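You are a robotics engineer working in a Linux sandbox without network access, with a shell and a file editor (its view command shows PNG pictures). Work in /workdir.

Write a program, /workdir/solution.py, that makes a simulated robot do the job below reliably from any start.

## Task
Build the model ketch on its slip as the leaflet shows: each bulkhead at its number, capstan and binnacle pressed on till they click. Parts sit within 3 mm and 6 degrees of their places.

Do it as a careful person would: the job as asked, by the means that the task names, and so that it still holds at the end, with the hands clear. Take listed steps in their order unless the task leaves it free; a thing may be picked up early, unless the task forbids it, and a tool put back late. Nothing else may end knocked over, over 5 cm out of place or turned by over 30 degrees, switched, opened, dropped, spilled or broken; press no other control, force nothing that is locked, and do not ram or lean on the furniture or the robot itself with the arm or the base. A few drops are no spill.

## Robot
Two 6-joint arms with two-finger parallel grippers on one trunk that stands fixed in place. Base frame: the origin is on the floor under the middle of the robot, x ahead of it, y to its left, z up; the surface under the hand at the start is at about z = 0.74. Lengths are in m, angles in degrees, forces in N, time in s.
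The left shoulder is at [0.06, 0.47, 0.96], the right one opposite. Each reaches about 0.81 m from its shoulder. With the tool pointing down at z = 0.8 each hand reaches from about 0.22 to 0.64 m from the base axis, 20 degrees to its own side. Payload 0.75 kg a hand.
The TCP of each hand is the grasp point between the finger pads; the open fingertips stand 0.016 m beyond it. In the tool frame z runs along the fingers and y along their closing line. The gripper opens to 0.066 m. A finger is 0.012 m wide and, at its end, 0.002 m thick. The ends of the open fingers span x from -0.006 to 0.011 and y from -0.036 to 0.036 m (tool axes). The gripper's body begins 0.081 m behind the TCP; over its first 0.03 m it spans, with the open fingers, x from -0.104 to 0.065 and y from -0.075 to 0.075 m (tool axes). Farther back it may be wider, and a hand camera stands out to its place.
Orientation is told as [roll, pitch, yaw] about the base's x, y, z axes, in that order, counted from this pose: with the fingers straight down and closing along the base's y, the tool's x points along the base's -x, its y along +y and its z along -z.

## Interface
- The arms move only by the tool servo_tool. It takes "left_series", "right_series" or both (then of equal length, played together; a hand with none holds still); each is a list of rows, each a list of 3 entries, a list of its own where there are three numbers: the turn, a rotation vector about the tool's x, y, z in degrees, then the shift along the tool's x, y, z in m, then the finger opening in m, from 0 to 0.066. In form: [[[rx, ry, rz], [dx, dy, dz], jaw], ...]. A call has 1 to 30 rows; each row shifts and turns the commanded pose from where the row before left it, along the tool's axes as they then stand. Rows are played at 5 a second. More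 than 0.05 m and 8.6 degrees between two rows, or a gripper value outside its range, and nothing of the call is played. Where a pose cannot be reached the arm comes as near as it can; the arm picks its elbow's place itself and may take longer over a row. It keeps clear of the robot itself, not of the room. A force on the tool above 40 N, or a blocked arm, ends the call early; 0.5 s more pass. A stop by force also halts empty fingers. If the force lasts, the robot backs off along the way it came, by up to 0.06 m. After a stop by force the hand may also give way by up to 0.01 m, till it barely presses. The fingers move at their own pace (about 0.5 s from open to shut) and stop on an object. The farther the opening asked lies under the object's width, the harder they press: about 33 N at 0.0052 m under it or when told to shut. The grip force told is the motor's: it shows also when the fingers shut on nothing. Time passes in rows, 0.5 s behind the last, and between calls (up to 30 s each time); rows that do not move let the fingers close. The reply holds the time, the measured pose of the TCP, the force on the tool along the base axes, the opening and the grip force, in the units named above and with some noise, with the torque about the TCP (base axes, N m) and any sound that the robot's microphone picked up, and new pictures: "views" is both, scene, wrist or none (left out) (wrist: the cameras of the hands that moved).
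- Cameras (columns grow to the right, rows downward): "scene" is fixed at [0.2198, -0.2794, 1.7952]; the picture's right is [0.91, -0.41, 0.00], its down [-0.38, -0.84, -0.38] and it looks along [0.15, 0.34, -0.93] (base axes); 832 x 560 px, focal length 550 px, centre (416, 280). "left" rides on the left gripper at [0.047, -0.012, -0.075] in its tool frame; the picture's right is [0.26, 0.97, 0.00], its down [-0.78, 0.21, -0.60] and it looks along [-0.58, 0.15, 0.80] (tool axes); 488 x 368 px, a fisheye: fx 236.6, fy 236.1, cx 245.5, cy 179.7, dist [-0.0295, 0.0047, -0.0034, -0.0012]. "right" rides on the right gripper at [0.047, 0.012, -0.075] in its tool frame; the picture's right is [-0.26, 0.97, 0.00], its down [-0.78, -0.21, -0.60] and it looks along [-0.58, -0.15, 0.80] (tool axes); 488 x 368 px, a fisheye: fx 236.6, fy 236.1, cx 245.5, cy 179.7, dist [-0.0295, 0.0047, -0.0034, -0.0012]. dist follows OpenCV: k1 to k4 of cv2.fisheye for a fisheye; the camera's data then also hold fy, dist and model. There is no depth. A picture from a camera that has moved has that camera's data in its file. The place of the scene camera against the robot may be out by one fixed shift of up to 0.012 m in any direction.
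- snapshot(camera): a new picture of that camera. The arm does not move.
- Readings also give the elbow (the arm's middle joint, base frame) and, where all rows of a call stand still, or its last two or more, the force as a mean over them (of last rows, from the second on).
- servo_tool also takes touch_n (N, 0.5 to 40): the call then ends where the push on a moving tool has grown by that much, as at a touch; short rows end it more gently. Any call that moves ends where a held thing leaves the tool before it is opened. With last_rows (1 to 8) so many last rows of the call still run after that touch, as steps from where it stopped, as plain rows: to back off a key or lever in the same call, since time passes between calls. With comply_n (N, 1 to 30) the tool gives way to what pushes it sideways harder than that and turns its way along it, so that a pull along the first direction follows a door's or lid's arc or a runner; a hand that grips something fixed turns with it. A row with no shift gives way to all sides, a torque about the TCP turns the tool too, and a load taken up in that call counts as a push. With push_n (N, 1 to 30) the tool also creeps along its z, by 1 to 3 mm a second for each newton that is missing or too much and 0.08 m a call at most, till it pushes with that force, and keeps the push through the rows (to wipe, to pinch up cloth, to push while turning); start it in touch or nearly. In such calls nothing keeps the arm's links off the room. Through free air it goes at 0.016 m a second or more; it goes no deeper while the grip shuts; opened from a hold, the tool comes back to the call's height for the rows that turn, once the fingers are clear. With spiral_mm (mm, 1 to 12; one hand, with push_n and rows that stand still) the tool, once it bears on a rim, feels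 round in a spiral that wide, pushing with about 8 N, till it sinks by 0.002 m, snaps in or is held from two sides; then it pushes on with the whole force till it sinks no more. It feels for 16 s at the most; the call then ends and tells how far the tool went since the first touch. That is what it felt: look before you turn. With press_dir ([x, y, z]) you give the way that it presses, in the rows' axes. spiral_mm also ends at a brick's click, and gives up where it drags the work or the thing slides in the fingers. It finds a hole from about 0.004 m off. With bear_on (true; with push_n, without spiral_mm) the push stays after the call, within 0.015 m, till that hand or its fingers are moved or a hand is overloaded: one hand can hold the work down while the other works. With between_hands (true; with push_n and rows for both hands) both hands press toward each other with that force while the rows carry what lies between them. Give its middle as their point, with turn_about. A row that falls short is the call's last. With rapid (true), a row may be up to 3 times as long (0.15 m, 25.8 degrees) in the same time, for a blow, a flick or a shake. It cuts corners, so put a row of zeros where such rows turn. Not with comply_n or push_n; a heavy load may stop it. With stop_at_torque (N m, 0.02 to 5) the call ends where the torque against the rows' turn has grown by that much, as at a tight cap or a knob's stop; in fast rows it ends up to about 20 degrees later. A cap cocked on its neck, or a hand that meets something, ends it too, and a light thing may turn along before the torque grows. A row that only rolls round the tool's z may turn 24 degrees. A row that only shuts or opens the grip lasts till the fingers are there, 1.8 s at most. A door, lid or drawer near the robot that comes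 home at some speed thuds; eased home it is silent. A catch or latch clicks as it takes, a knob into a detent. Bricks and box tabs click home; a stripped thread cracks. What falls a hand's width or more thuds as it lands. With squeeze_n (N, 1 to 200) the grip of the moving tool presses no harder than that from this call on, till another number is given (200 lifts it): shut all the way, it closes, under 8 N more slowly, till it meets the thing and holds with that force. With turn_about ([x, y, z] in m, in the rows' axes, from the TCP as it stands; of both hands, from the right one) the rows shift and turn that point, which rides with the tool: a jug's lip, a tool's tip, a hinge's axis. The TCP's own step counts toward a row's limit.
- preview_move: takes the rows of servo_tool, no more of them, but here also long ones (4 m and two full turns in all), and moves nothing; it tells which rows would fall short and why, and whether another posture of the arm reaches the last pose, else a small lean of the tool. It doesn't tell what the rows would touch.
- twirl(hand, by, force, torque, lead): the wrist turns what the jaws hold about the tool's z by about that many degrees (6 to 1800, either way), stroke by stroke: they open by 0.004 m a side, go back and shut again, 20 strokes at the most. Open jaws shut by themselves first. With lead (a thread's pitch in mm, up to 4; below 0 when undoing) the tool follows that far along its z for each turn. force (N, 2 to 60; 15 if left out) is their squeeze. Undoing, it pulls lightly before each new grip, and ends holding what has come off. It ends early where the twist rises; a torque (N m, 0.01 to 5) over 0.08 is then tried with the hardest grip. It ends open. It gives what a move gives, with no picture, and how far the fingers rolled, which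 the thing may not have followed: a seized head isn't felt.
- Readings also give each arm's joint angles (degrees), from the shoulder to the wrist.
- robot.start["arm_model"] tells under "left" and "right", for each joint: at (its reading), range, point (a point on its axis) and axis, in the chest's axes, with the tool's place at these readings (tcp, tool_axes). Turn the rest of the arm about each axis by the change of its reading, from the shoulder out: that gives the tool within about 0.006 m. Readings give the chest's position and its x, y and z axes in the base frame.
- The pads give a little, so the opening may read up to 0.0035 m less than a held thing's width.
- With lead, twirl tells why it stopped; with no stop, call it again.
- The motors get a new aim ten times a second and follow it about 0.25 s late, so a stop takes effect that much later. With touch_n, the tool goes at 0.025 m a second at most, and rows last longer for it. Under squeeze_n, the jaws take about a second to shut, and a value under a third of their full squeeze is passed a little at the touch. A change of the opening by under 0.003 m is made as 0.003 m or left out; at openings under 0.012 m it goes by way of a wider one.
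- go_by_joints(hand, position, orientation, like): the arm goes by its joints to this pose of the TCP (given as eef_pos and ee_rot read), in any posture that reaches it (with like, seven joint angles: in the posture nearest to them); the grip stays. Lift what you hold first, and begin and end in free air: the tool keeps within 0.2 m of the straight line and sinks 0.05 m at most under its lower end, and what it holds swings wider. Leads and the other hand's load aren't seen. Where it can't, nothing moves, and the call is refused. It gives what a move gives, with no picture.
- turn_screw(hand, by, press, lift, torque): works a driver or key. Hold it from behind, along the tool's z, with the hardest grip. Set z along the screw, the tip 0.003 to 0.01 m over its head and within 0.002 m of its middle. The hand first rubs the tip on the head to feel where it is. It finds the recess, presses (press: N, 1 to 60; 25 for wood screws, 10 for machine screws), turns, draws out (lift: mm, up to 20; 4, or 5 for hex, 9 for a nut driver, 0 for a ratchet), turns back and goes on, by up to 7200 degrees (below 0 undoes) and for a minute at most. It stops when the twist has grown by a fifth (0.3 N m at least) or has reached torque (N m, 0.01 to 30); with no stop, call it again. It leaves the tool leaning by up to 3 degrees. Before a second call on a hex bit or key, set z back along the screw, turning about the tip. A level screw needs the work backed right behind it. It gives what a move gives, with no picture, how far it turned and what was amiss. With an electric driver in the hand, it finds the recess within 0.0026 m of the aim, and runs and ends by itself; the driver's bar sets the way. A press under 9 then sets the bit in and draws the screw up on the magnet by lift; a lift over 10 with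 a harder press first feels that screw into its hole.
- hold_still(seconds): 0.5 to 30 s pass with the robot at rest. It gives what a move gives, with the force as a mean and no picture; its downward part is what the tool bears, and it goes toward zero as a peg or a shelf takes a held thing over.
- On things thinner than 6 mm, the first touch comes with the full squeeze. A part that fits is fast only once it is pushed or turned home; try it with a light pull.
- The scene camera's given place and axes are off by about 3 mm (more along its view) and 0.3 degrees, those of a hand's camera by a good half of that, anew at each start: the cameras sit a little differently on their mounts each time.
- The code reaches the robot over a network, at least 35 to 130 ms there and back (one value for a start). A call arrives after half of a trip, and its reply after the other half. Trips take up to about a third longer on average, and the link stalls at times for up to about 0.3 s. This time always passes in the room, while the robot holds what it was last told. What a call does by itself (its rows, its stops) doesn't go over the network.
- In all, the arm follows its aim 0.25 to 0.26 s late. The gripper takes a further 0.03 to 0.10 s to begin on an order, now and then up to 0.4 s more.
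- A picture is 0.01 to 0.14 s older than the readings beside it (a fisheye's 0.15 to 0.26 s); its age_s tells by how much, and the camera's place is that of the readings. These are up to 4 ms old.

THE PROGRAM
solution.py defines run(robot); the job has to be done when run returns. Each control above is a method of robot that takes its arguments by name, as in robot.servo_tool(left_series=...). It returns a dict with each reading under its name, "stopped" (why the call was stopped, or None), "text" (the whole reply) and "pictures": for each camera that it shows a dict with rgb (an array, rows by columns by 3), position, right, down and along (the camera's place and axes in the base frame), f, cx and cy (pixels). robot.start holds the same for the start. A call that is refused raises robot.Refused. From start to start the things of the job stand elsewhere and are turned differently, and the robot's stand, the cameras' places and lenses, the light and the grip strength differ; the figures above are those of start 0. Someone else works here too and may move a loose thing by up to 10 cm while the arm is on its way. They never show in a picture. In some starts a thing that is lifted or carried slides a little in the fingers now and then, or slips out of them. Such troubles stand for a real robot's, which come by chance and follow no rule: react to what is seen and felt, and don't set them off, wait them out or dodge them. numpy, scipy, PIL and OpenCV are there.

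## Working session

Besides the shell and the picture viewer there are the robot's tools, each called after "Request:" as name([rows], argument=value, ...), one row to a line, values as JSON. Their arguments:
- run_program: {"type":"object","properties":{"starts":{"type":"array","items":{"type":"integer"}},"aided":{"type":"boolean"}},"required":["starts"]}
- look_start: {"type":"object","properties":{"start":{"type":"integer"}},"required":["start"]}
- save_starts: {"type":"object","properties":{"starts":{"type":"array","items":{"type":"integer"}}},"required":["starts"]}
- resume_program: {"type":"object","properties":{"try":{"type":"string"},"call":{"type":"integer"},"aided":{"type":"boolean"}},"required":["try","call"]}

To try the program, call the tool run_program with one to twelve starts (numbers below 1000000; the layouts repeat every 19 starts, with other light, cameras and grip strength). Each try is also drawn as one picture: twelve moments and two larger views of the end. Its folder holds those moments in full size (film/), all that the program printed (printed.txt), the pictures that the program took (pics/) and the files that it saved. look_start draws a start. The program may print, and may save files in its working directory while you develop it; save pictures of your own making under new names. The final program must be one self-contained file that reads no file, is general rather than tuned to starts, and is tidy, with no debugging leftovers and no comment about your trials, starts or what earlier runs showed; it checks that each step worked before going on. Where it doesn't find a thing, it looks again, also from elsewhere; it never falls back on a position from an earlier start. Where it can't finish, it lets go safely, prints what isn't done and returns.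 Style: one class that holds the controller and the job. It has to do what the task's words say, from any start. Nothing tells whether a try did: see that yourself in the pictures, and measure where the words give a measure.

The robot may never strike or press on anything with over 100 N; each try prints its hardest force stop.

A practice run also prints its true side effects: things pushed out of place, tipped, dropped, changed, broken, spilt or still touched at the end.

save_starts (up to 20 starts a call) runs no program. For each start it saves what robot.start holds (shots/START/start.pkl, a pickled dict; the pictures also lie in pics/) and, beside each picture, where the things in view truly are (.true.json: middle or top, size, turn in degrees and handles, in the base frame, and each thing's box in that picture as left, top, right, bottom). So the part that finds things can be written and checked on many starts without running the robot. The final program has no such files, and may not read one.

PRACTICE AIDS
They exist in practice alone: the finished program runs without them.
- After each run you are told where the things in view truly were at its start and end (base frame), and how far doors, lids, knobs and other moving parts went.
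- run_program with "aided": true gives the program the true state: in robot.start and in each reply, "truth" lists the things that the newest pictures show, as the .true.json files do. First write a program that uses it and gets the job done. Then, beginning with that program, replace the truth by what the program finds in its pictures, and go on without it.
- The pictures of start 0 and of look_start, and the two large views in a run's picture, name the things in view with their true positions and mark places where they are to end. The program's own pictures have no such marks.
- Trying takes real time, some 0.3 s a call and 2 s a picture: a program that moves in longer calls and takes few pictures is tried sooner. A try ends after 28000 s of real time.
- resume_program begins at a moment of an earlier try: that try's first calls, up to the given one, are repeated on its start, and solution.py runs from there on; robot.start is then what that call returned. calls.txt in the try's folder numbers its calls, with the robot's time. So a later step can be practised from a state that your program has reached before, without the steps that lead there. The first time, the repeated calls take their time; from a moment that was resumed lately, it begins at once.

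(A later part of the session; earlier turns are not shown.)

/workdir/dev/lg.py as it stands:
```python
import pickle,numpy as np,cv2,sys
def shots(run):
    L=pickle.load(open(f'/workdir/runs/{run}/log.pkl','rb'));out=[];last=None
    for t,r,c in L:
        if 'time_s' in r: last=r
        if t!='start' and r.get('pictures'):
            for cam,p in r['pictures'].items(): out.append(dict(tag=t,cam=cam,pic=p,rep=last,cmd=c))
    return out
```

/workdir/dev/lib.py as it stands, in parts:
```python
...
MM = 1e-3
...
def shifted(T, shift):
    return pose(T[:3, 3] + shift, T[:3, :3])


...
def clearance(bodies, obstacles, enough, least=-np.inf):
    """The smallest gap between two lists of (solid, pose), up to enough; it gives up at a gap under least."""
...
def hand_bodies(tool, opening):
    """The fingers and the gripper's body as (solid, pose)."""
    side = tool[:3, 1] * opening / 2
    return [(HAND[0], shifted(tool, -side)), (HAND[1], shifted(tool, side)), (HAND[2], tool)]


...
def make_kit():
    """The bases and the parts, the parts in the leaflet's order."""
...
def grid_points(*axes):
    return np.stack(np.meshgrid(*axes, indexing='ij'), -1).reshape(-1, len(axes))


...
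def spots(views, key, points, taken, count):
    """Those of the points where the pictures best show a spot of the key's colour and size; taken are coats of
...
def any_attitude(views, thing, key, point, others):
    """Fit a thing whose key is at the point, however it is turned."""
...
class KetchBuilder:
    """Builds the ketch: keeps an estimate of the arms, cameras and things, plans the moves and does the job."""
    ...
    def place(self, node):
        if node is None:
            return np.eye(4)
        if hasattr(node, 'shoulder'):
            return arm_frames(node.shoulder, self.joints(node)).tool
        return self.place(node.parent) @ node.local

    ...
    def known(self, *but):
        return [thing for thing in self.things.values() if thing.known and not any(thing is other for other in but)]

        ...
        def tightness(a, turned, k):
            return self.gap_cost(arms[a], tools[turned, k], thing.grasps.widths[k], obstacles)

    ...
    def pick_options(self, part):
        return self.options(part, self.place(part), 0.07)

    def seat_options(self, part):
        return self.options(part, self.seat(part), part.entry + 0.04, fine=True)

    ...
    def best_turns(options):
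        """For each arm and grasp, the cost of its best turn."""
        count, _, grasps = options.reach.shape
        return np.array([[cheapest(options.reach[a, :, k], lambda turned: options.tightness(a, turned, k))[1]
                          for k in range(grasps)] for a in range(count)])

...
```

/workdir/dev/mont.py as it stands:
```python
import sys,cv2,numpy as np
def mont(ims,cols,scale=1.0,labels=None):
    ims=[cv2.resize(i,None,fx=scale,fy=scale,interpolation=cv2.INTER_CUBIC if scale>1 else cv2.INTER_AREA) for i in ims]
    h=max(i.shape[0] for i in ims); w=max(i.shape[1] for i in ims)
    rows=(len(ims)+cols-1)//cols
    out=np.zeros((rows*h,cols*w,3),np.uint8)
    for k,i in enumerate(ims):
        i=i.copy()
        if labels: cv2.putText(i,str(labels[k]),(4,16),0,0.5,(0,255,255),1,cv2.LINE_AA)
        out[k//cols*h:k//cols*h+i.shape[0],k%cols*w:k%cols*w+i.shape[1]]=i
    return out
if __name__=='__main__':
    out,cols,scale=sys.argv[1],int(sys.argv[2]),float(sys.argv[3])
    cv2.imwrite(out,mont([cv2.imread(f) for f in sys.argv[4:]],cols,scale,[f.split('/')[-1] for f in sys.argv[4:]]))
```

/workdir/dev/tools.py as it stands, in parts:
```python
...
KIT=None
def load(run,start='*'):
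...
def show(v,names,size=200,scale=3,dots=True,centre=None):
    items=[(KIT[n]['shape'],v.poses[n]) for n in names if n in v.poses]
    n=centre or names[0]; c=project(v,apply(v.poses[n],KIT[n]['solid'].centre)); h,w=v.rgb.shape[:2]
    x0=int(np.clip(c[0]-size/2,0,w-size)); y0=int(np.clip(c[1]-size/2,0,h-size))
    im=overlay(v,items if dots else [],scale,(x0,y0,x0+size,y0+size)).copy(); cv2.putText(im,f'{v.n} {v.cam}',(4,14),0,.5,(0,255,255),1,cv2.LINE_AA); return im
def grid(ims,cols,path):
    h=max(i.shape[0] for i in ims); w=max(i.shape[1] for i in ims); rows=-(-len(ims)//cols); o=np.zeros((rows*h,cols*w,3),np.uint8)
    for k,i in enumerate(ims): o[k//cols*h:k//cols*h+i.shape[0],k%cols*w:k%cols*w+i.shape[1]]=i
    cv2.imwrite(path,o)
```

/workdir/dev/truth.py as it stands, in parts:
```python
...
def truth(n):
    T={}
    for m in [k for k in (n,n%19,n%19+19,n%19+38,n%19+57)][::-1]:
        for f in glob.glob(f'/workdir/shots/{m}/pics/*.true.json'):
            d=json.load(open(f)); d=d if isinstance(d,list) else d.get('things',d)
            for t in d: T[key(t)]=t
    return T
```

```bash
cd /workdir; cut -c1-170 runs/021_start0/log.txt; for s in 1 3 7; do echo == $s; cut -c1-170 runs/021_start$s/log.txt | grep -v '^  ' | tail -22; done
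```

```text
[5] found bench (0.636 0.089 0.740 y-0 t0)  2s
[5] found slip (0.545 0.092 0.740 y-87 t0) [-7.  -4.7 -0.1] 2s
[5] found board (0.449 -0.240 0.740 y-0 t0)  2s
[5] found rack (0.466 0.430 0.740 y-2 t0) [-4.2 -7.9  0.2] 2s
[23] examine rec capstan rec (0.432 -0.325 0.771 y-117 t0)
[28] found capstan (0.440 -0.318 0.748 y0 t0) [2.8 5.9 0.4] 3s
[28] examine rec binnacle rec (0.477 -0.291 0.774 y51 t0)
[34] found binnacle (0.488 -0.286 0.749 y-25 t1) [2.8 6.4 0.9] 3s
[34] examine rec cabin rec (0.264 -0.287 0.732 y-40 t0)
[39] found cabin (0.281 -0.284 0.746 y133 t10) [4.4 3.7 1.1] 4s
[39] examine rec dinghy rec (0.616 -0.267 0.766 y-89 t0)
[44] found dinghy (0.627 -0.259 0.749 y93 t28) [1.3 7.4 2.9] 3s
[44] SURVEY sim 138 [array([-0.2, -0.4,  0.8,  1.9,  0.5,  2.1]), array([ 0. , -0.1,  0.2,  2.2, -1.8, -4.7])]
[44] == checkpoint bulkhead 1
[44] plan_carry bulkhead 1 -> [None inf] 0.0s
[44] plan_stand slip list -> (0.369 0.141 0.740 y-102 t0) 0.3s
[44] drag slip (0.369 0.141 0.740 y-102 t0)
[58] plan_carry bulkhead 1 -> [[left 1 10] 0.38] 0.0s
[91] feel True 10 [-0.5 -0.1 18.3] q3 83
[101] MOUNTED bulkhead 1 [ 0.1 -0.1 -0.1] [ 0.3  0.  -0. ] sim 223 cpu 37
[101] == checkpoint bulkhead 2
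[101] plan_carry bulkhead 2 -> [[left 0 30] 0.57] 0.1s
[159] feel True 11 [ 0.8 -0.2 18.6] q3 86
[168] MOUNTED bulkhead 2 [ 0.  -0.2 -0.4] [-0.  -0.1  0.1] sim 313 cpu 41
[168] == checkpoint bulkhead 3
[168] plan_carry bulkhead 3 -> [[left 1 34] 0.86] 0.1s
[202] feel True 10 [-1.2  0.8 17.2] q3 102
[213] MOUNTED bulkhead 3 [ 0.1 -0.1 -0.5] [ 0.1 -0.   0.4] sim 366 cpu 44
[213] == checkpoint bulkhead 4
[213] plan_carry bulkhead 4 -> [[left 0 6] 0.66] 0.1s
[248] feel True 10 [-0.3 -0.2 18.9] q3 88
[259] MOUNTED bulkhead 4 [ 0.1 -0.1 -0.3] [-0.1 -0.1 -0.2] sim 432 cpu 47
[259] == checkpoint bulkhead 5
[259] plan_carry bulkhead 5 -> [[left 1 30] 0.43] 0.1s
[294] feel True 10 [-0.1 -0.3 18.7] q3 92
[304] MOUNTED bulkhead 5 [ 0.1  0.2 -0.3] [-0.1 -0.2 -0.5] sim 484 cpu 50
[304] == checkpoint bulkhead 6
[304] plan_carry bulkhead 6 -> [[left 1 30] 0.54] 0.1s
[347] feel True 10 [ 0.3  0.  19.2] q3 98
[358] MOUNTED bulkhead 6 [ 0.2 -0.  -0.6] [ 0.   0.1 -0.3] sim 547 cpu 53
[358] == checkpoint bulkhead 7
[358] plan_carry bulkhead 7 -> [[left 0 10] 0.34] 0.1s
[391] feel True 10 [-0.2  0.1 18.5] q3 89
[402] MOUNTED bulkhead 7 [ 0.1 -0.1 -0.4] [ 0.4  0.  -0. ] sim 603 cpu 56
[402] == checkpoint deck
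[402] plan_carry deck -> [[right 0 9] 5.81] 0.0s
[402] plan_stand slip list -> (0.373 0.061 0.740 y-41 t0) 0.7s
[402] drag slip (0.373 0.061 0.740 y-41 t0)
[419] plan_carry deck -> [[right 0 45] 1.64] 0.1s
[462] feel False 9 [-0.5  1.2 13.1] q3 64
[475] TROUBLE RuntimeError('the deck did not go in')
[506] feel True 5 [-0.4  0.6 10.1] q3 66
[515] MOUNTED deck [ 0.  -0.  -0.3] [-0.2  0.4 -0. ] sim 759 cpu 69
[515] == checkpoint capstan
[515] plan_carry capstan -> [[right 14 10] 2.70] 1.0s
[545] feel True 5 [0.  0.1 6.2] q3 66
[549] REPLY servo_tool None ['heard: snap']
[554] MOUNTED capstan [ 0.1 -0.1  0.4] [ 0.4 -0.  -0. ] sim 815 cpu 73
[554] == checkpoint binnacle
[554] plan_carry binnacle -> [[right 6 21] 3.10] 0.4s
[554] plan_stand slip list -> None 0.4s
[554] plan_carry binnacle -> [[right 6 21] 3.10] 0.4s
[584] feel True 5 [-0.1  0.3  6. ] q3 48
[598] plan_carry binnacle -> [[left 7 0] 1.76] 2.5s
[628] feel True 4 [ 0.3 -0.1  5.7] q3 105
[632] REPLY servo_tool None ['heard: snap']
[637] MOUNTED binnacle [0.3 0.2 0.2] [-0.1  0.2  0. ] sim 937 cpu 87
[637] == checkpoint cabin
[637] plan_carry cabin -> [[right 0 37] 1.40] 0.1s
[668] feel True 4 [-0.7  0.1  4.2] q3 69
[676] MOUNTED cabin [ 0.1  0.  -0.7] [-0.1 -0.2 -0.2] sim 997 cpu 91
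[676] == checkpoint dinghy
[676] plan_carry dinghy -> [None inf] 0.0s
[676] plan_stand slip list -> None 0.3s
[676] plan_carry dinghy -> [None inf] 0.0s
[676] TROUBLE RuntimeError('no way to take the dinghy')
[676] plan_carry dinghy -> [None inf] 0.0s
[676] plan_stand slip list -> None 0.3s
[676] plan_carry dinghy -> [None inf] 0.0s
[676] TROUBLE RuntimeError('no way to take the dinghy')
[676] plan_carry dinghy -> [None inf] 0.0s
[676] plan_stand slip list -> None 0.3s
[676] plan_carry dinghy -> [None inf] 0.0s
[676] TROUBLE RuntimeError('no way to take the dinghy')
[676] plan_carry dinghy -> [None inf] 0.0s
[676] plan_stand slip list -> None 0.3s
[676] plan_carry dinghy -> [None inf] 0.0s
[676] TROUBLE RuntimeError('no way to take the dinghy')
[676] plan_carry dinghy -> [None inf] 0.0s
[676] plan_stand slip list -> None 0.3s
[676] plan_carry dinghy -> [None inf] 0.0s
[676] TROUBLE RuntimeError('no way to take the dinghy')
[676] plan_carry dinghy -> [None inf] 0.0s
[676] plan_stand slip list -> None 0.3s
[676] plan_carry dinghy -> [None inf] 0.0s
[676] TROUBLE RuntimeError('no way to take the dinghy')
[676] plan_carry dinghy -> [None inf] 0.0s
[676] plan_stand slip list -> None 0.3s
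[676] plan_carry dinghy -> [None inf] 0.0s
[676] TROUBLE RuntimeError('no way to take the dinghy')
[676] plan_carry dinghy -> [None inf] 0.0s
[676] plan_stand slip list -> None 0.3s
[676] plan_carry dinghy -> [None inf] 0.0s
[676] TROUBLE RuntimeError('no way to take the dinghy')
[676] plan_carry dinghy -> [None inf] 0.0s
[676] plan_stand slip list -> None 0.3s
[676] plan_carry dinghy -> [None inf] 0.0s
[676] TROUBLE RuntimeError('no way to take the dinghy')
[676] plan_carry dinghy -> [None inf] 0.0s
[676] plan_stand slip list -> None 0.3s
[676] plan_carry dinghy -> [None inf] 0.0s
[676] TROUBLE RuntimeError('no way to take the dinghy')
[676] plan_carry dinghy -> [None inf] 0.0s
[676] plan_stand slip list -> None 0.3s
[676] plan_carry dinghy -> [None inf] 0.0s
[676] TROUBLE RuntimeError('no way to take the dinghy')
[676] plan_carry dinghy -> [None inf] 0.0s
[676] plan_stand slip list -> None 0.3s
[676] plan_carry dinghy -> [None inf] 0.0s
[676] TROUBLE RuntimeError('no way to take the dinghy')
[676] plan_carry dinghy -> [None inf] 0.0s
[676] plan_stand slip list -> None 0.3s
[676] plan_carry dinghy -> [None inf] 0.0s
[676] TROUBLE RuntimeError('no way to take the dinghy')
[676] plan_carry dinghy -> [None inf] 0.0s
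[676] plan_stand slip list -> None 0.3s
[676] plan_carry dinghy -> [None inf] 0.0s
[676] TROUBLE RuntimeError('no way to take the dinghy')
[676] FAILED dinghy [ 246.2 -313.8  -93.3] [ -6.8  26.9 -25.8] sim 997 cpu 116
[679] calls 679 pictures 123 sim 1036 real 1402 cpu 116
== 1
[5] found bench (0.636 0.045 0.740 y0 t0)  2s
[5] found slip (0.508 0.045 0.740 y-96 t0) [-7.   1.7 -0.1] 2s
[5] found board (0.456 -0.276 0.740 y2 t0) [-7.9  6.2  0. ] 2s
[5] found rack (0.459 0.388 0.740 y-0 t0) [-9.1 -0.8  0.2] 2s
[23] examine rec capstan rec (0.498 -0.363 0.771 y150 t0)
[28] found capstan (0.502 -0.364 0.748 y-180 t1) [2.6 1.  0.2] 3s
[28] examine rec binnacle rec (0.479 0.025 0.758 y34 t90)
[32] Traceback (most recent call last):
RuntimeError: no free way for the left arm

[32] calls 32 pictures 12 sim 107 real 132 cpu 20
== 3
[5] found bench (0.644 0.047 0.740 y0 t0)  2s
[5] found slip (0.510 0.048 0.740 y-88 t0) [ 0.5  2.8 -0.1] 2s
[5] found board (0.462 -0.265 0.740 y1 t0)  1s
[5] found rack (0.472 0.395 0.740 y-11 t0) [ 1.8 -1.1  0.2] 2s
[24] examine rec capstan rec (0.463 -0.401 0.745 y-1 t0)
[29] found capstan (0.462 -0.407 0.740 y-85 t1) [-0.1  5.2  0.3] 2s
[29] examine rec binnacle rec (0.505 -0.399 0.774 y-29 t0)
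[35] found binnacle (0.490 -0.410 0.748 y91 t87) [-2.2  5.4  0.1] 3s
[35] examine rec cabin rec (0.386 -0.333 0.732 y-68 t0)
[38] Traceback (most recent call last):
RuntimeError: no free way for the right arm

[38] calls 38 pictures 14 sim 121 real 147 cpu 21
== 7
[5] found bench (0.594 0.095 0.740 y-0 t0)  2s
[5] found slip (0.420 0.087 0.740 y-89 t0) [ 1.5  1.5 -0.1] 2s
[5] found board (0.404 -0.258 0.740 y-4 t0) [-2.6  5.1 -0. ] 2s
[5] found rack (0.421 0.442 0.740 y4 t0) [ 2.3 -2.2  0.2] 2s
[24] examine rec capstan rec (0.404 -0.292 0.771 y153 t0)
[30] found capstan (0.401 -0.294 0.749 y3 t1) [-0.9  2.3  0.6] 3s
[30] examine rec binnacle rec (0.452 -0.326 0.774 y33 t0)
[36] examine rec binnacle rec (0.438 -0.109 0.758 y97 t90)
[41] examine rec binnacle rec (0.551 0.005 0.774 y117 t0)
[45] examine rec binnacle rec (0.335 0.069 0.742 y128 t0)
[64] Traceback (most recent call last):
RuntimeError: the binnacle is nowhere to be seen

[64] calls 64 pictures 25 sim 205 real 236 cpu 32
```

```bash
cd /workdir && tail -32 runs/021_start1/steps.txt | cut -c1-150 | head -14; echo; grep -A12 'examine rec cabin' runs/021_start3/steps.txt | cut -c1-150; echo; grep -A14 '\[30\] examine' runs/021_start7/steps.txt | cut -c1-150; awk '/^\[58[0-9]\]|^\[59[0-9]\]/' runs/021_start0/steps.txt | cut -c1-150; python3 - <<'E'
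import sys; sys.path[:0]=['/workdir/dev']
from tools import *
ims=[v.rgb[:,:,::-1] for v in load(21,7) if 30<v.n<=36]+[v.rgb[:,:,::-1] for v in load(21,3) if 35<v.n]+[v.rgb[:,:,::-1] for v in load(21,1) if 28<v.n]
grid(ims,4,'v/a.png')
E
```

```text
  File "solution.py", line 2095, in main
    d.survey(); d.note('SURVEY sim %.0f'%d.reply['time_s'],[a.errors[0]/DEG for a in d.arms.values()])
    ~~~~~~~~^^
  File "solution.py", line 1587, in survey
    self.find(part, views)
    ~~~~~~~~~^^^^^^^^^^^^^
  File "solution.py", line 2040, in find
    t=time.process_time(); super().find(thing,*a); s.note('found',thing.name,brief(s.place(thing)),s.true_err(thing),'%.0fs'%(time.process_time()-t))
                           ~~~~~~~~~~~~^^^^^^^^^^
  File "solution.py", line 1433, in find
    if locate(view, thing):
       ~~~~~~^^^^^^^^^^^^^
  File "solution.py", line 1544, in locate_part
    if self.examine(view, part, key, T):

[35] examine rec cabin rec (0.386 -0.333 0.732 y-68 t0)
[35] look arr [cabin] []
[35] travel right arr
[37]    see right board 0.93/89 ok 0.9mm 0.1deg
[37] look arr [cabin] [arr]
[37] travel right arr
[37] travel left arr
[38] Traceback (most recent call last):
  File "solution.py", line 2090, in run
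    try: main(d)
         ~~~~^^^
  File "solution.py", line 2095, in main
    d.survey(); d.note('SURVEY sim %.0f'%d.reply['time_s'],[a.errors[0]/DEG for a in d.arms.values()])

[30] examine rec binnacle rec (0.452 -0.326 0.774 y33 t0)
[30] look arr [binnacle] []
[30] travel right arr
[33]    see right board 0.76/144 ok 1.1mm 0.2deg
[33] look arr [binnacle] [arr]
[33] travel right arr
[36]    see right board 0.76/195 ok 1.6mm 0.1deg
[36] examine rec binnacle rec (0.438 -0.109 0.758 y97 t90)
[36] look arr [binnacle] []
[36] travel right arr
[39]    see right board 0.91/57 ok 0.6mm 0.1deg
[39]    see right slip 0.46/184 BAD 2.3mm 0.2deg
[39] look arr [binnacle] [arr]
[39] travel right arr
[41]    see right slip 0.76/204 ok 2.2mm 0.2deg
[580]       step [-0.4 -0.4 12.4] [-1.3  0.2 -0.4] lag 1.1 F [3.0, 3.9, 4.5] w 16.1
[581]       step [-0.3 -0.2 11.3] [-1.3  0.2 -0.4] lag 2.5 F [0.8, 2.0, 3.5] w 16.1
[582]       step [0.  0.6 9.6] [-1.1  0.1 -0.5] lag 3.3 F [1.9, 3.1, 4.2] w 16.1
[583]       step [-0.1  0.5  7.7] [-1.1  0.1 -0.5] lag 3.9 F [2.2, 4.7, 4.5] w 16.1
[584]       step [-0.1  0.3  6. ] [-1.1  0.1 -0.5] lag 4.3 F [2.1, 4.5, 4.4] w 16.1
[584] feel True 5 [-0.1  0.3  6. ] q3 48
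[584] push_home right binnacle (0.316 0.170 0.830 y-106 t0)
[585]       step [-0.2 -0.4  1.5] [-1.1  0.1 -0.3] lag 3.8 F [0.6, 1.9, 5.3] w 16.1
[586]       step [-0.1 -0.1  1.5] [-0.9 -0.  -0.4] lag 7.7 F [-1.7, -3.5, 7.0] w 16.1
[587]       step [0.4 1.5 1.6] [-0.5 -0.1 -0.6] lag 11.8 F [0.1, -0.3, 11.8] w 16.1
[588]       step [1.4 2.1 1.7] [-0.3 -0.3 -0.6] lag 15.8 F [0.0, -2.0, 13.6] w 16.1
[589]       step [3.  3.3 2.4] [ 0.3 -0.5 -0.7] lag 20.5 F [2.2, 2.7, 16.6] w 16.1
[590]       step [4.1 4.4 2.6] [ 0.7 -0.6 -0.7] lag 24.7 F [0.3, -3.1, 16.1] w 16.1
[591]       step [4.5 5.  1.5] [ 1.1 -0.7 -0.8] lag 27.5 F [2.3, 1.6, 18.8] w 16.1
[592]       step [5.4 6.1 1.8] [ 1.3 -0.8 -0.8] lag 31.8 F [0.2, -3.5, 20.2] w 16.1
[593]       step [6.1 6.9 1.4] [ 1.6 -1.  -0.8] lag 35.3 F [-0.4, -1.9, 20.9] w 16.4
[593] let_go right slip
[594] withdraw right
[596] check_seat binnacle (0.000 0.000 0.000 y-45 t0) left right
[598]    see left slip 0.80/109 ok 0.7mm 0.1deg
[598]    see left deck 0.74/137 ok 0.1mm 0.0deg
[598]    see right slip 0.00/0 BAD 0.0mm 0.0deg
[598]    see right deck 0.89/99 ok 0.4mm 0.1deg
[598]    see left binnacle 0.64/86 ok 0.5mm 0.1deg
[598]    see right binnacle 0.66/117 ok 0.8mm 0.3deg
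[598] plan_carry binnacle -> [[left 7 0] 1.76] 2.5s
[598] take left binnacle 7 0
[598] travel left (0.316 0.170 0.910 y-128 t0)
[598] travel right arr
```

View /workdir/v/a.png

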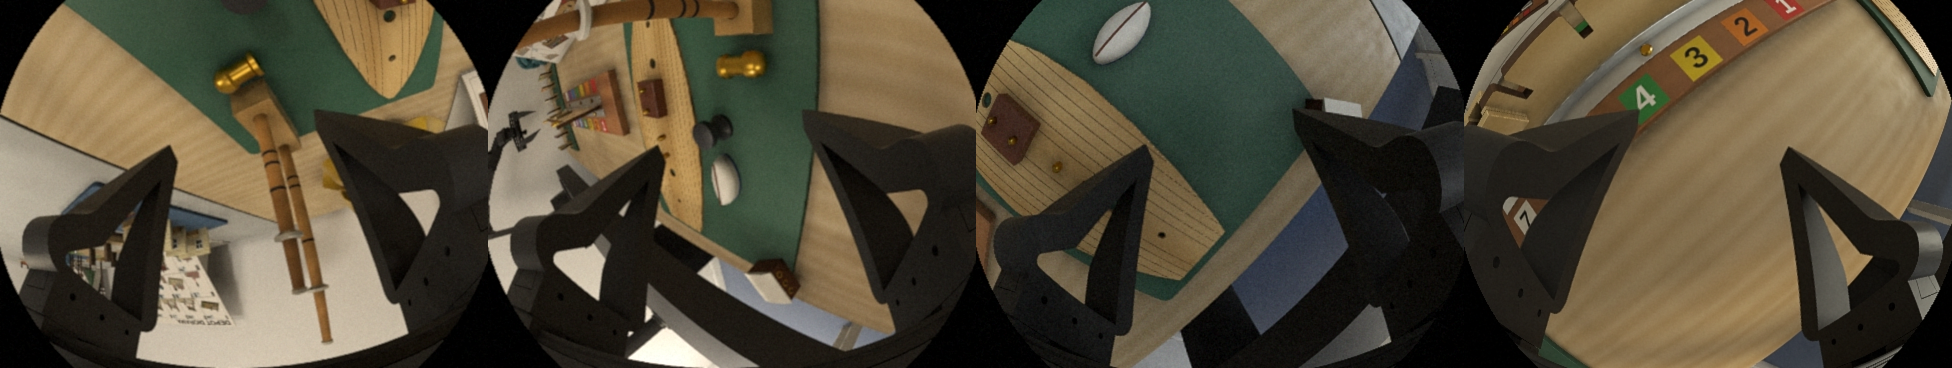

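```bash
cd /workdir && awk '/^\[4(0[2-9]|1[0-9])\]/' runs/021_start0/steps.txt | cut -c1-150 | grep -v step; awk '/^\[4[5-9][0-9]\]|^\[50[0-9]\]/' runs/021_start0/steps.txt | cut -c1-120 | grep -v 'see' | awk '{printf "%s\n",$0}' | head -70; cat > /tmp/d.py <<'E'
import sys; sys.path[:0]=['/workdir/dev']
from tools import *
import tools
V=[v for v in load(21,7) if 30<v.n<=36]; th=Record(**tools.KIT['binnacle']); key=th.coats[0]; t=V[0].truth['binnacle']; print(t)
c=np.array(t['centre']); g=np.arange(-.024,.025,.003)
P=spots(V,key,grid_points(g,g,np.arange(.746,.79,.003))+c*(1,1,0),[],1); print(P)
others=[(tools.KIT[n]['shape'],V[0].poses[n]) for n in('board','deck','short mast','tall mast')]
f=any_attitude(V,th,key,P[0],others); print(f.share,f.score,f.pose, V[0].poses['binnacle'][:3,3],V[1].poses['binnacle'][:3,3])
for v in V: v.poses['binnacle']=f.pose
grid([show(v,['binnacle','board','short mast','tall mast'],220,3) for v in V],2,'v/a.png')
E
python3 /tmp/d.py
```

```text
[402]    see right slip 0.82/313 ok 0.2mm 0.0deg
[402]    see left slip 0.75/297 ok 0.4mm 0.1deg
[402]    see right bulkhead 7 0.72/127 ok 0.5mm 0.4deg
[402]    see left bulkhead 7 0.65/69 ok 0.1mm 0.1deg
[402] MOUNTED bulkhead 7 [ 0.1 -0.1 -0.4] [ 0.4  0.  -0. ] sim 603 cpu 56
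[402] == checkpoint deck
[402] plan_carry deck -> [[right 0 9] 5.81] 0.0s
[402] plan_stand slip list -> (0.373 0.061 0.740 y-41 t0) 0.7s
[402] drag slip (0.373 0.061 0.740 y-41 t0)
[402] take left slip 0 20
[402] travel left (0.371 0.131 0.873 y79 t12)
[402] travel right arr
[406]    see left slip 0.77/267 ok 0.5mm 0.2deg
[415] withdraw left
[419]    see left slip 0.72/353 ok 4.6mm 17.7deg
[419] plan_carry deck -> [[right 0 45] 1.64] 0.1s
[419] take right deck 0 45
[419] travel right (0.475 -0.191 0.820 y90 t25)
[450]       step [-0.7 -1.3 21. ] [-0.9  0.4 -0.2] lag -3.2 F [-7.7, -16.7, -0.4] w 36.9
[451]       step [-0.2  0.1 19.4] [-0.9  0.5 -0.1] lag -3.3 F [-7.2, -16.9, 0.1] w 36.9
[451] inspect right deck
[454]       step [ 0.   0.9 17.3] [-0.8  0.3 -0.2] lag -2.5 F [-6.1, -15.5, 0.0] w 36.9
[455]       step [ 1.1  2.6 17.6] [-0.4  0.1 -0.2] lag 0.2 F [-1.4, -4.7, 2.9] w 36.9
[456]       step [ 1.5  3.6 17.2] [-0.2 -0.  -0.2] lag 2.2 F [2.1, 2.7, 4.5] w 36.9
[457]       step [ 1.3  2.8 14.7] [-0.1 -0.1 -0.2] lag 2.1 F [4.0, 5.9, 7.9] w 36.9
[458]       step [ 1.7  3.5 14.8] [-0.  -0.4 -0.1] lag 4.7 F [3.6, 8.4, 11.2] w 36.9
[459]       step [ 2.   3.6 14.5] [ 0.2 -0.6 -0.1] lag 6.9 F [5.1, 11.4, 11.8] w 36.9
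[462]       step [-0.5  1.2 13.1] [ 0.2 -0.4 -0.2] lag 7.9 F [-2.2, -1.9, 8.9] w 36.9
[462] feel False 9 [-0.5  1.2 13.1] q3 64
[463] inspect right deck
[465] plan_fit right deck -> (0.000 0.000 0.000 y0 t0) 0.0s
[465] close_in right deck (0.373 0.070 0.826 y-61 t0) 0.02
[467]       step [-0.2 -2.4 33.4] [-0.7  0.4 -0. ] lag -0.5 F [-4.5, -8.0, 0.9] w 36.9
[468]       step [-1.3 -1.7 27.4] [-1.   0.6 -0. ] lag -2.8 F [-7.3, -16.4, 0.4] w 36.9
[469]       step [ 0.1 -1.1 24.1] [-1.   0.6 -0. ] lag -2.6 F [-8.3, -16.7, 0.3] w 36.9
[470]       step [-0.1  0.4 21.9] [-1.   0.6 -0. ] lag -2.3 F [-9.3, -16.1, 0.7] w 36.9
[471]       step [ 0.7  2.5 22.1] [-0.5  0.4 -0.1] lag 0.1 F [-0.3, -3.4, 2.1] w 36.9
[472]       step [ 1.1  3.5 21.9] [-0.2  0.3 -0.1] lag 2.3 F [2.5, 1.0, 4.6] w 36.9
[473]       step [ 0.8  3.3 19.2] [-0.2  0.3 -0. ] lag 2.0 F [1.2, 3.4, 4.0] w 36.9
[473] inspect right deck
[475] plan_fit right deck -> (0.000 0.000 0.000 y0 t0) 0.0s
[475] TROUBLE RuntimeError('the deck did not go in')
[475] recover
[475] plan_fit right deck -> (0.000 0.000 0.000 y0 t0) 0.0s
[475] fit right deck (0.000 0.000 0.000 y0 t0)
[475] travel right (0.375 0.050 0.901 y29 t26)
[476] travel left arr
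[478] inspect right deck
[480] plan_fit right deck -> (0.000 0.000 0.000 y0 t0) 0.0s
[480] close_in right deck (0.372 0.069 0.826 y-61 t0) 0.02
[482]       step [-0.8 -2.4 31.8] [-0.7  0.5 -0.2] lag -2.1 F [-4.3, -9.0, 1.1] w 36.9
[483]       step [-0.9 -2.5 26.6] [-1.   0.7 -0.2] lag -3.6 F [-8.3, -16.6, 0.7] w 36.9
[484]       step [-0.3  0.  23.1] [-1.   0.7 -0.2] lag -3.5 F [-8.5, -17.4, -0.1] w 36.9
[485]       step [-0.2  0.7 22. ] [-0.8  0.6 -0.1] lag -2.2 F [-5.9, -13.3, 1.3] w 36.9
[486]       step [ 0.3  2.  21.9] [-0.5  0.4 -0.1] lag 0.1 F [-3.2, -5.6, 1.9] w 36.9
[487]       step [ 0.9  3.4 21.4] [-0.2  0.3 -0. ] lag 1.8 F [1.0, 1.9, 3.2] w 36.9
[488]       step [ 0.8  3.2 19.6] [-0.1  0.3 -0. ] lag 1.9 F [1.9, 2.9, 4.2] w 36.9
[488] inspect right deck
[490] plan_fit right deck -> (0.000 0.000 0.000 y0 t0) 0.0s
[490] close_in right deck (0.372 0.069 0.826 y-61 t0) 0.02
[492]       step [ 0.6 -0.9 37.2] [ 0.2  0.1 -0. ] lag 3.0 F [1.5, 3.0, 4.6] w 36.9
[493]       step [-0.8 -0.2 32.9] [ 0.2  0.2 -0. ] lag 2.2 F [1.5, 3.3, 4.0] w 36.9
[494]       step [ 0.5 -0.5 27. ] [-0.1  0.3  0.1] lag -0.1 F [-0.8, -1.9, 2.4] w 36.9
[495]       step [ 0.8  0.5 25. ] [ 0.1  0.2 -0.1] lag 1.4 F [1.0, 3.5, 4.0] w 36.9
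[496]       step [ 0.1  0.7 23.8] [ 0.2  0.3 -0.1] lag 2.6 F [2.5, 2.8, 4.1] w 36.9
[497]       step [-0.4 -0.1 20.8] [ 0.1  0.2 -0.1] lag 2.2 F [2.5, 3.1, 3.4] w 36.9
[498]       step [-0.3  0.1 20. ] [ 0.2  0.3 -0.1] lag 2.6 F [1.6, 2.7, 4.2] w 36.9
[499]       step [-0.4 -0.  19.6] [ 0.2  0.3 -0.1] lag 2.7 F [0.7, 2.0, 3.5] w 36.9
[499] inspect right deck
[502]       step [-0.4 -0.1 17.2] [ 0.1  0.2 -0.3] lag 2.7 F [1.0, 1.8, 3.2] w 36.9
[503]       step [-0.3  0.2 14.8] [ 0.1  0.2 -0.3] lag 2.8 F [0.8, 1.3, 3.4] w 36.9
[504]       step [-0.2  0.6 12.3] [ 0.2  0.1 -0.3] lag 2.8 F [1.9, 2.5, 4.0] w 36.9
[505]       step [-0.5  0.5 10.7] [ 0.2  0.1 -0.2] lag 3.7 F [2.1, 4.3, 4.6] w 36.9
[506]       step [-0.4  0.6 10.1] [ 0.3  0.1 -0.3] lag 4.3 F [2.5, 3.7, 3.6] w 36.9
[506] feel True 5 [-0.4  0.6 10.1] q3 66
[507]       step [-0.5  0.7  3.7] [ 0.1  0.2 -0.2] lag 2.4 F [0.0, -0.3, 4.0] w 36.9
[507] push_home right deck (0.372 0.069 0.826 y-61 t0)
[508]       step [-0.2  1.2  1.3] [ 0.1  0.2 -0.1] lag 4.0 F [-0.5, 1.8, 6.1] w 36.9
[509]       step [-0.2  1.2 -0.1] [ 0.3 -0.1  0.1] lag 6.6 F [-0.6, 3.3, 8.5] w 36.9
{'name': 'binnacle', 'centre': [0.453, -0.331, 0.757], 'size': [0.018, 0.018, 0.032], 'yaw': -89.0, 'tilt': 90, 'foot_top_z': [0.748, 0.766]}
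[array([ 0.453, -0.331,  0.755])]
0.4817868309147361 0.7605183836690905 [[ 0.996 -0.029  0.084  0.451]
 [ 0.083 -0.031 -0.996 -0.313]
 [ 0.032  0.999 -0.028  0.757]
 [ 0.     0.     0.     1.   ]] [ 0.452 -0.326  0.774] [ 0.446 -0.328  0.78 ]
```

View /workdir/v/a.png

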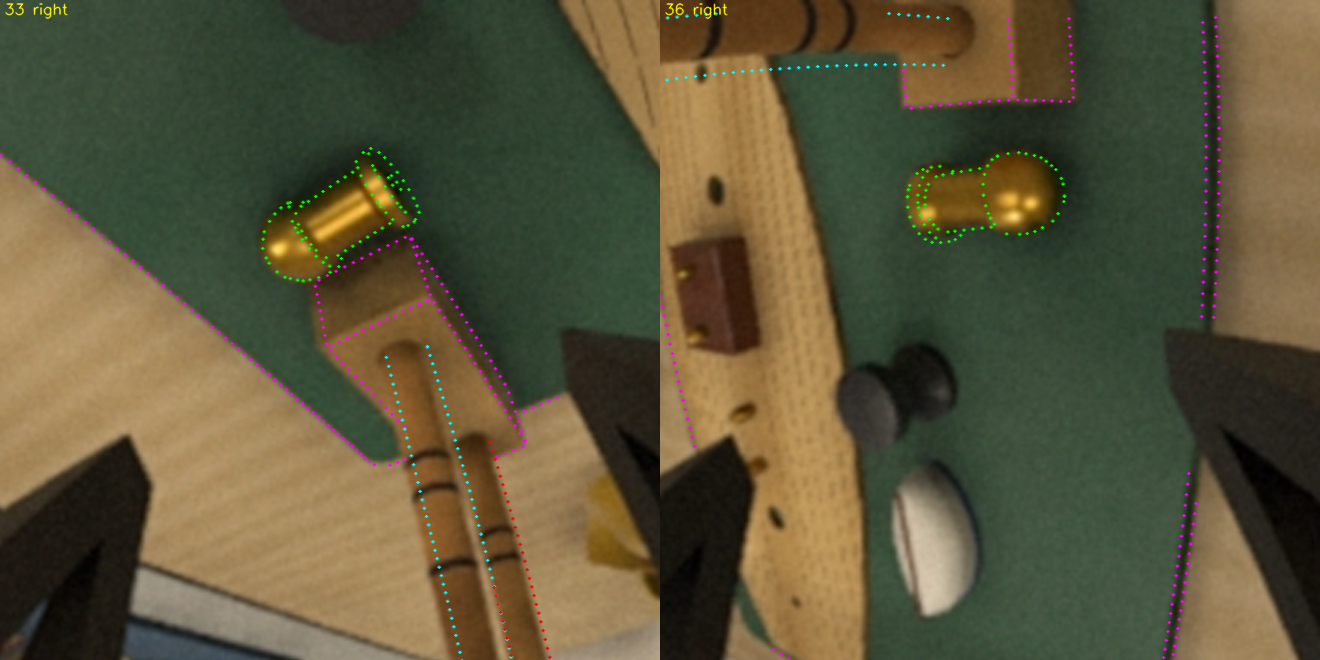

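```bash
cd /workdir && sed -n '481,488p' runs/021_start0/calls.txt | cut -c1-420; cat > /tmp/d.py <<'E'
import sys,types; sys.path[:0]=['/workdir/dev']
from tools import *
import lib
def restore(path):
    K=KetchBuilder.__new__(KetchBuilder); n,st=pickle.load(open(path,'rb')); vars(K).update(st)
    for nm,k in make_kit().items(): vars(K.things[nm]).update(k)
    return K
K=restore('runs/021_start0/cp_dinghy.pkl'); p=K.things['dinghy']; o=K.pick_options(p)
print(K.place(p))
for t in range(2):
  for k in range(len(p.grasps.costs)):
    if np.isfinite(o.reach[1,t,k]):
        tool=K.place(p)@p.grasps.poses[t,k]; print(t,k,'%.1f'%o.reach[1,t,k],o.tightness(1,t,k),tool[:3,2].round(2),[(n.name,round(g/MM,1)) for n in K.known(p) for g in [min(clearance(hand_bodies(shifted(tool,Z*h),.0385),[(n.solid,K.place(n))],.01) for h in (0,.03))] if g<.003])
print(K.best_turns(K.seat_options(p)).round(1))
E
python3 /tmp/d.py; sed -n '/^def restore/,/return K/p' /tmp/d.py >> dev/tools.py
```

```text
481 732.3 s servo_tool
482 733.1 s servo_tool
483 733.9 s servo_tool
484 734.6 s servo_tool
485 735.4 s servo_tool
486 736.2 s servo_tool
487 737.0 s servo_tool
488 737.8 s servo_tool
[[-0.048 -0.883  0.468  0.627]
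 [ 0.999 -0.05   0.009 -0.259]
 [ 0.016  0.468  0.884  0.749]
 [ 0.     0.     0.     1.   ]]
[[0.6 0.6 0.5 0.6 0.6 0.5 1.8 1.9 1.9 0.3 0.3 0.3 2.5 2.5 2.5 0.6 0.6 0.6 2.  1.9 1.9 2.  1.9 1.9 inf inf inf inf inf inf]
 [inf inf inf inf inf inf inf inf inf inf inf inf 2.4 2.4 2.4 2.4 2.4 2.4 1.4 1.4 1.4 1.4 1.4 1.4 inf 1.8 1.3 1.2 1.2 1.1]]
```

```bash
cd /workdir && wc -l src/*.py dev/*.py
```

```text
   107 src/arm.py
   212 src/find.py
   114 src/fit.py
   344 src/geo.py
   248 src/job.py
   227 src/kit.py
   239 src/move.py
   148 src/plan.py
   185 src/seek.py
   166 src/world.py
     9 dev/a2.py
    31 dev/base0.py
    66 dev/base1.py
    29 dev/c1.py
    19 dev/c10.py
    15 dev/c11.py
    19 dev/c12.py
    14 dev/c13.py
    27 dev/c14.py
     9 dev/c15.py
    24 dev/c16.py
    23 dev/c2.py
    29 dev/c20.py
     7 dev/c3.py
    32 dev/c4.py
    31 dev/c5.py
    30 dev/c6.py
    12 dev/c7.py
     4 dev/c8.py
    11 dev/c9.py
    27 dev/e1.py
    11 dev/e2.py
    53 dev/e3.py
    30 dev/e4.py
    12 dev/e5.py
    16 dev/e6.py
    12 dev/e7.py
    44 dev/e8.py
    27 dev/e9.py
    11 dev/ed.py
     2 dev/fake.py
   102 dev/harness.py
    30 dev/kin.py
    14 dev/kin0.py
     8 dev/lg.py
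  1990 dev/lib.py
    10 dev/m1.py
    14 dev/m2.py
    11 dev/m3.py
     8 dev/m4.py
     7 dev/m5.py
    14 dev/mont.py
    34 dev/shapes.py
    21 dev/t1.py
    18 dev/t2.py
    21 dev/t3.py
   119 dev/tools.py
    13 dev/truth.py
  5110 total
```

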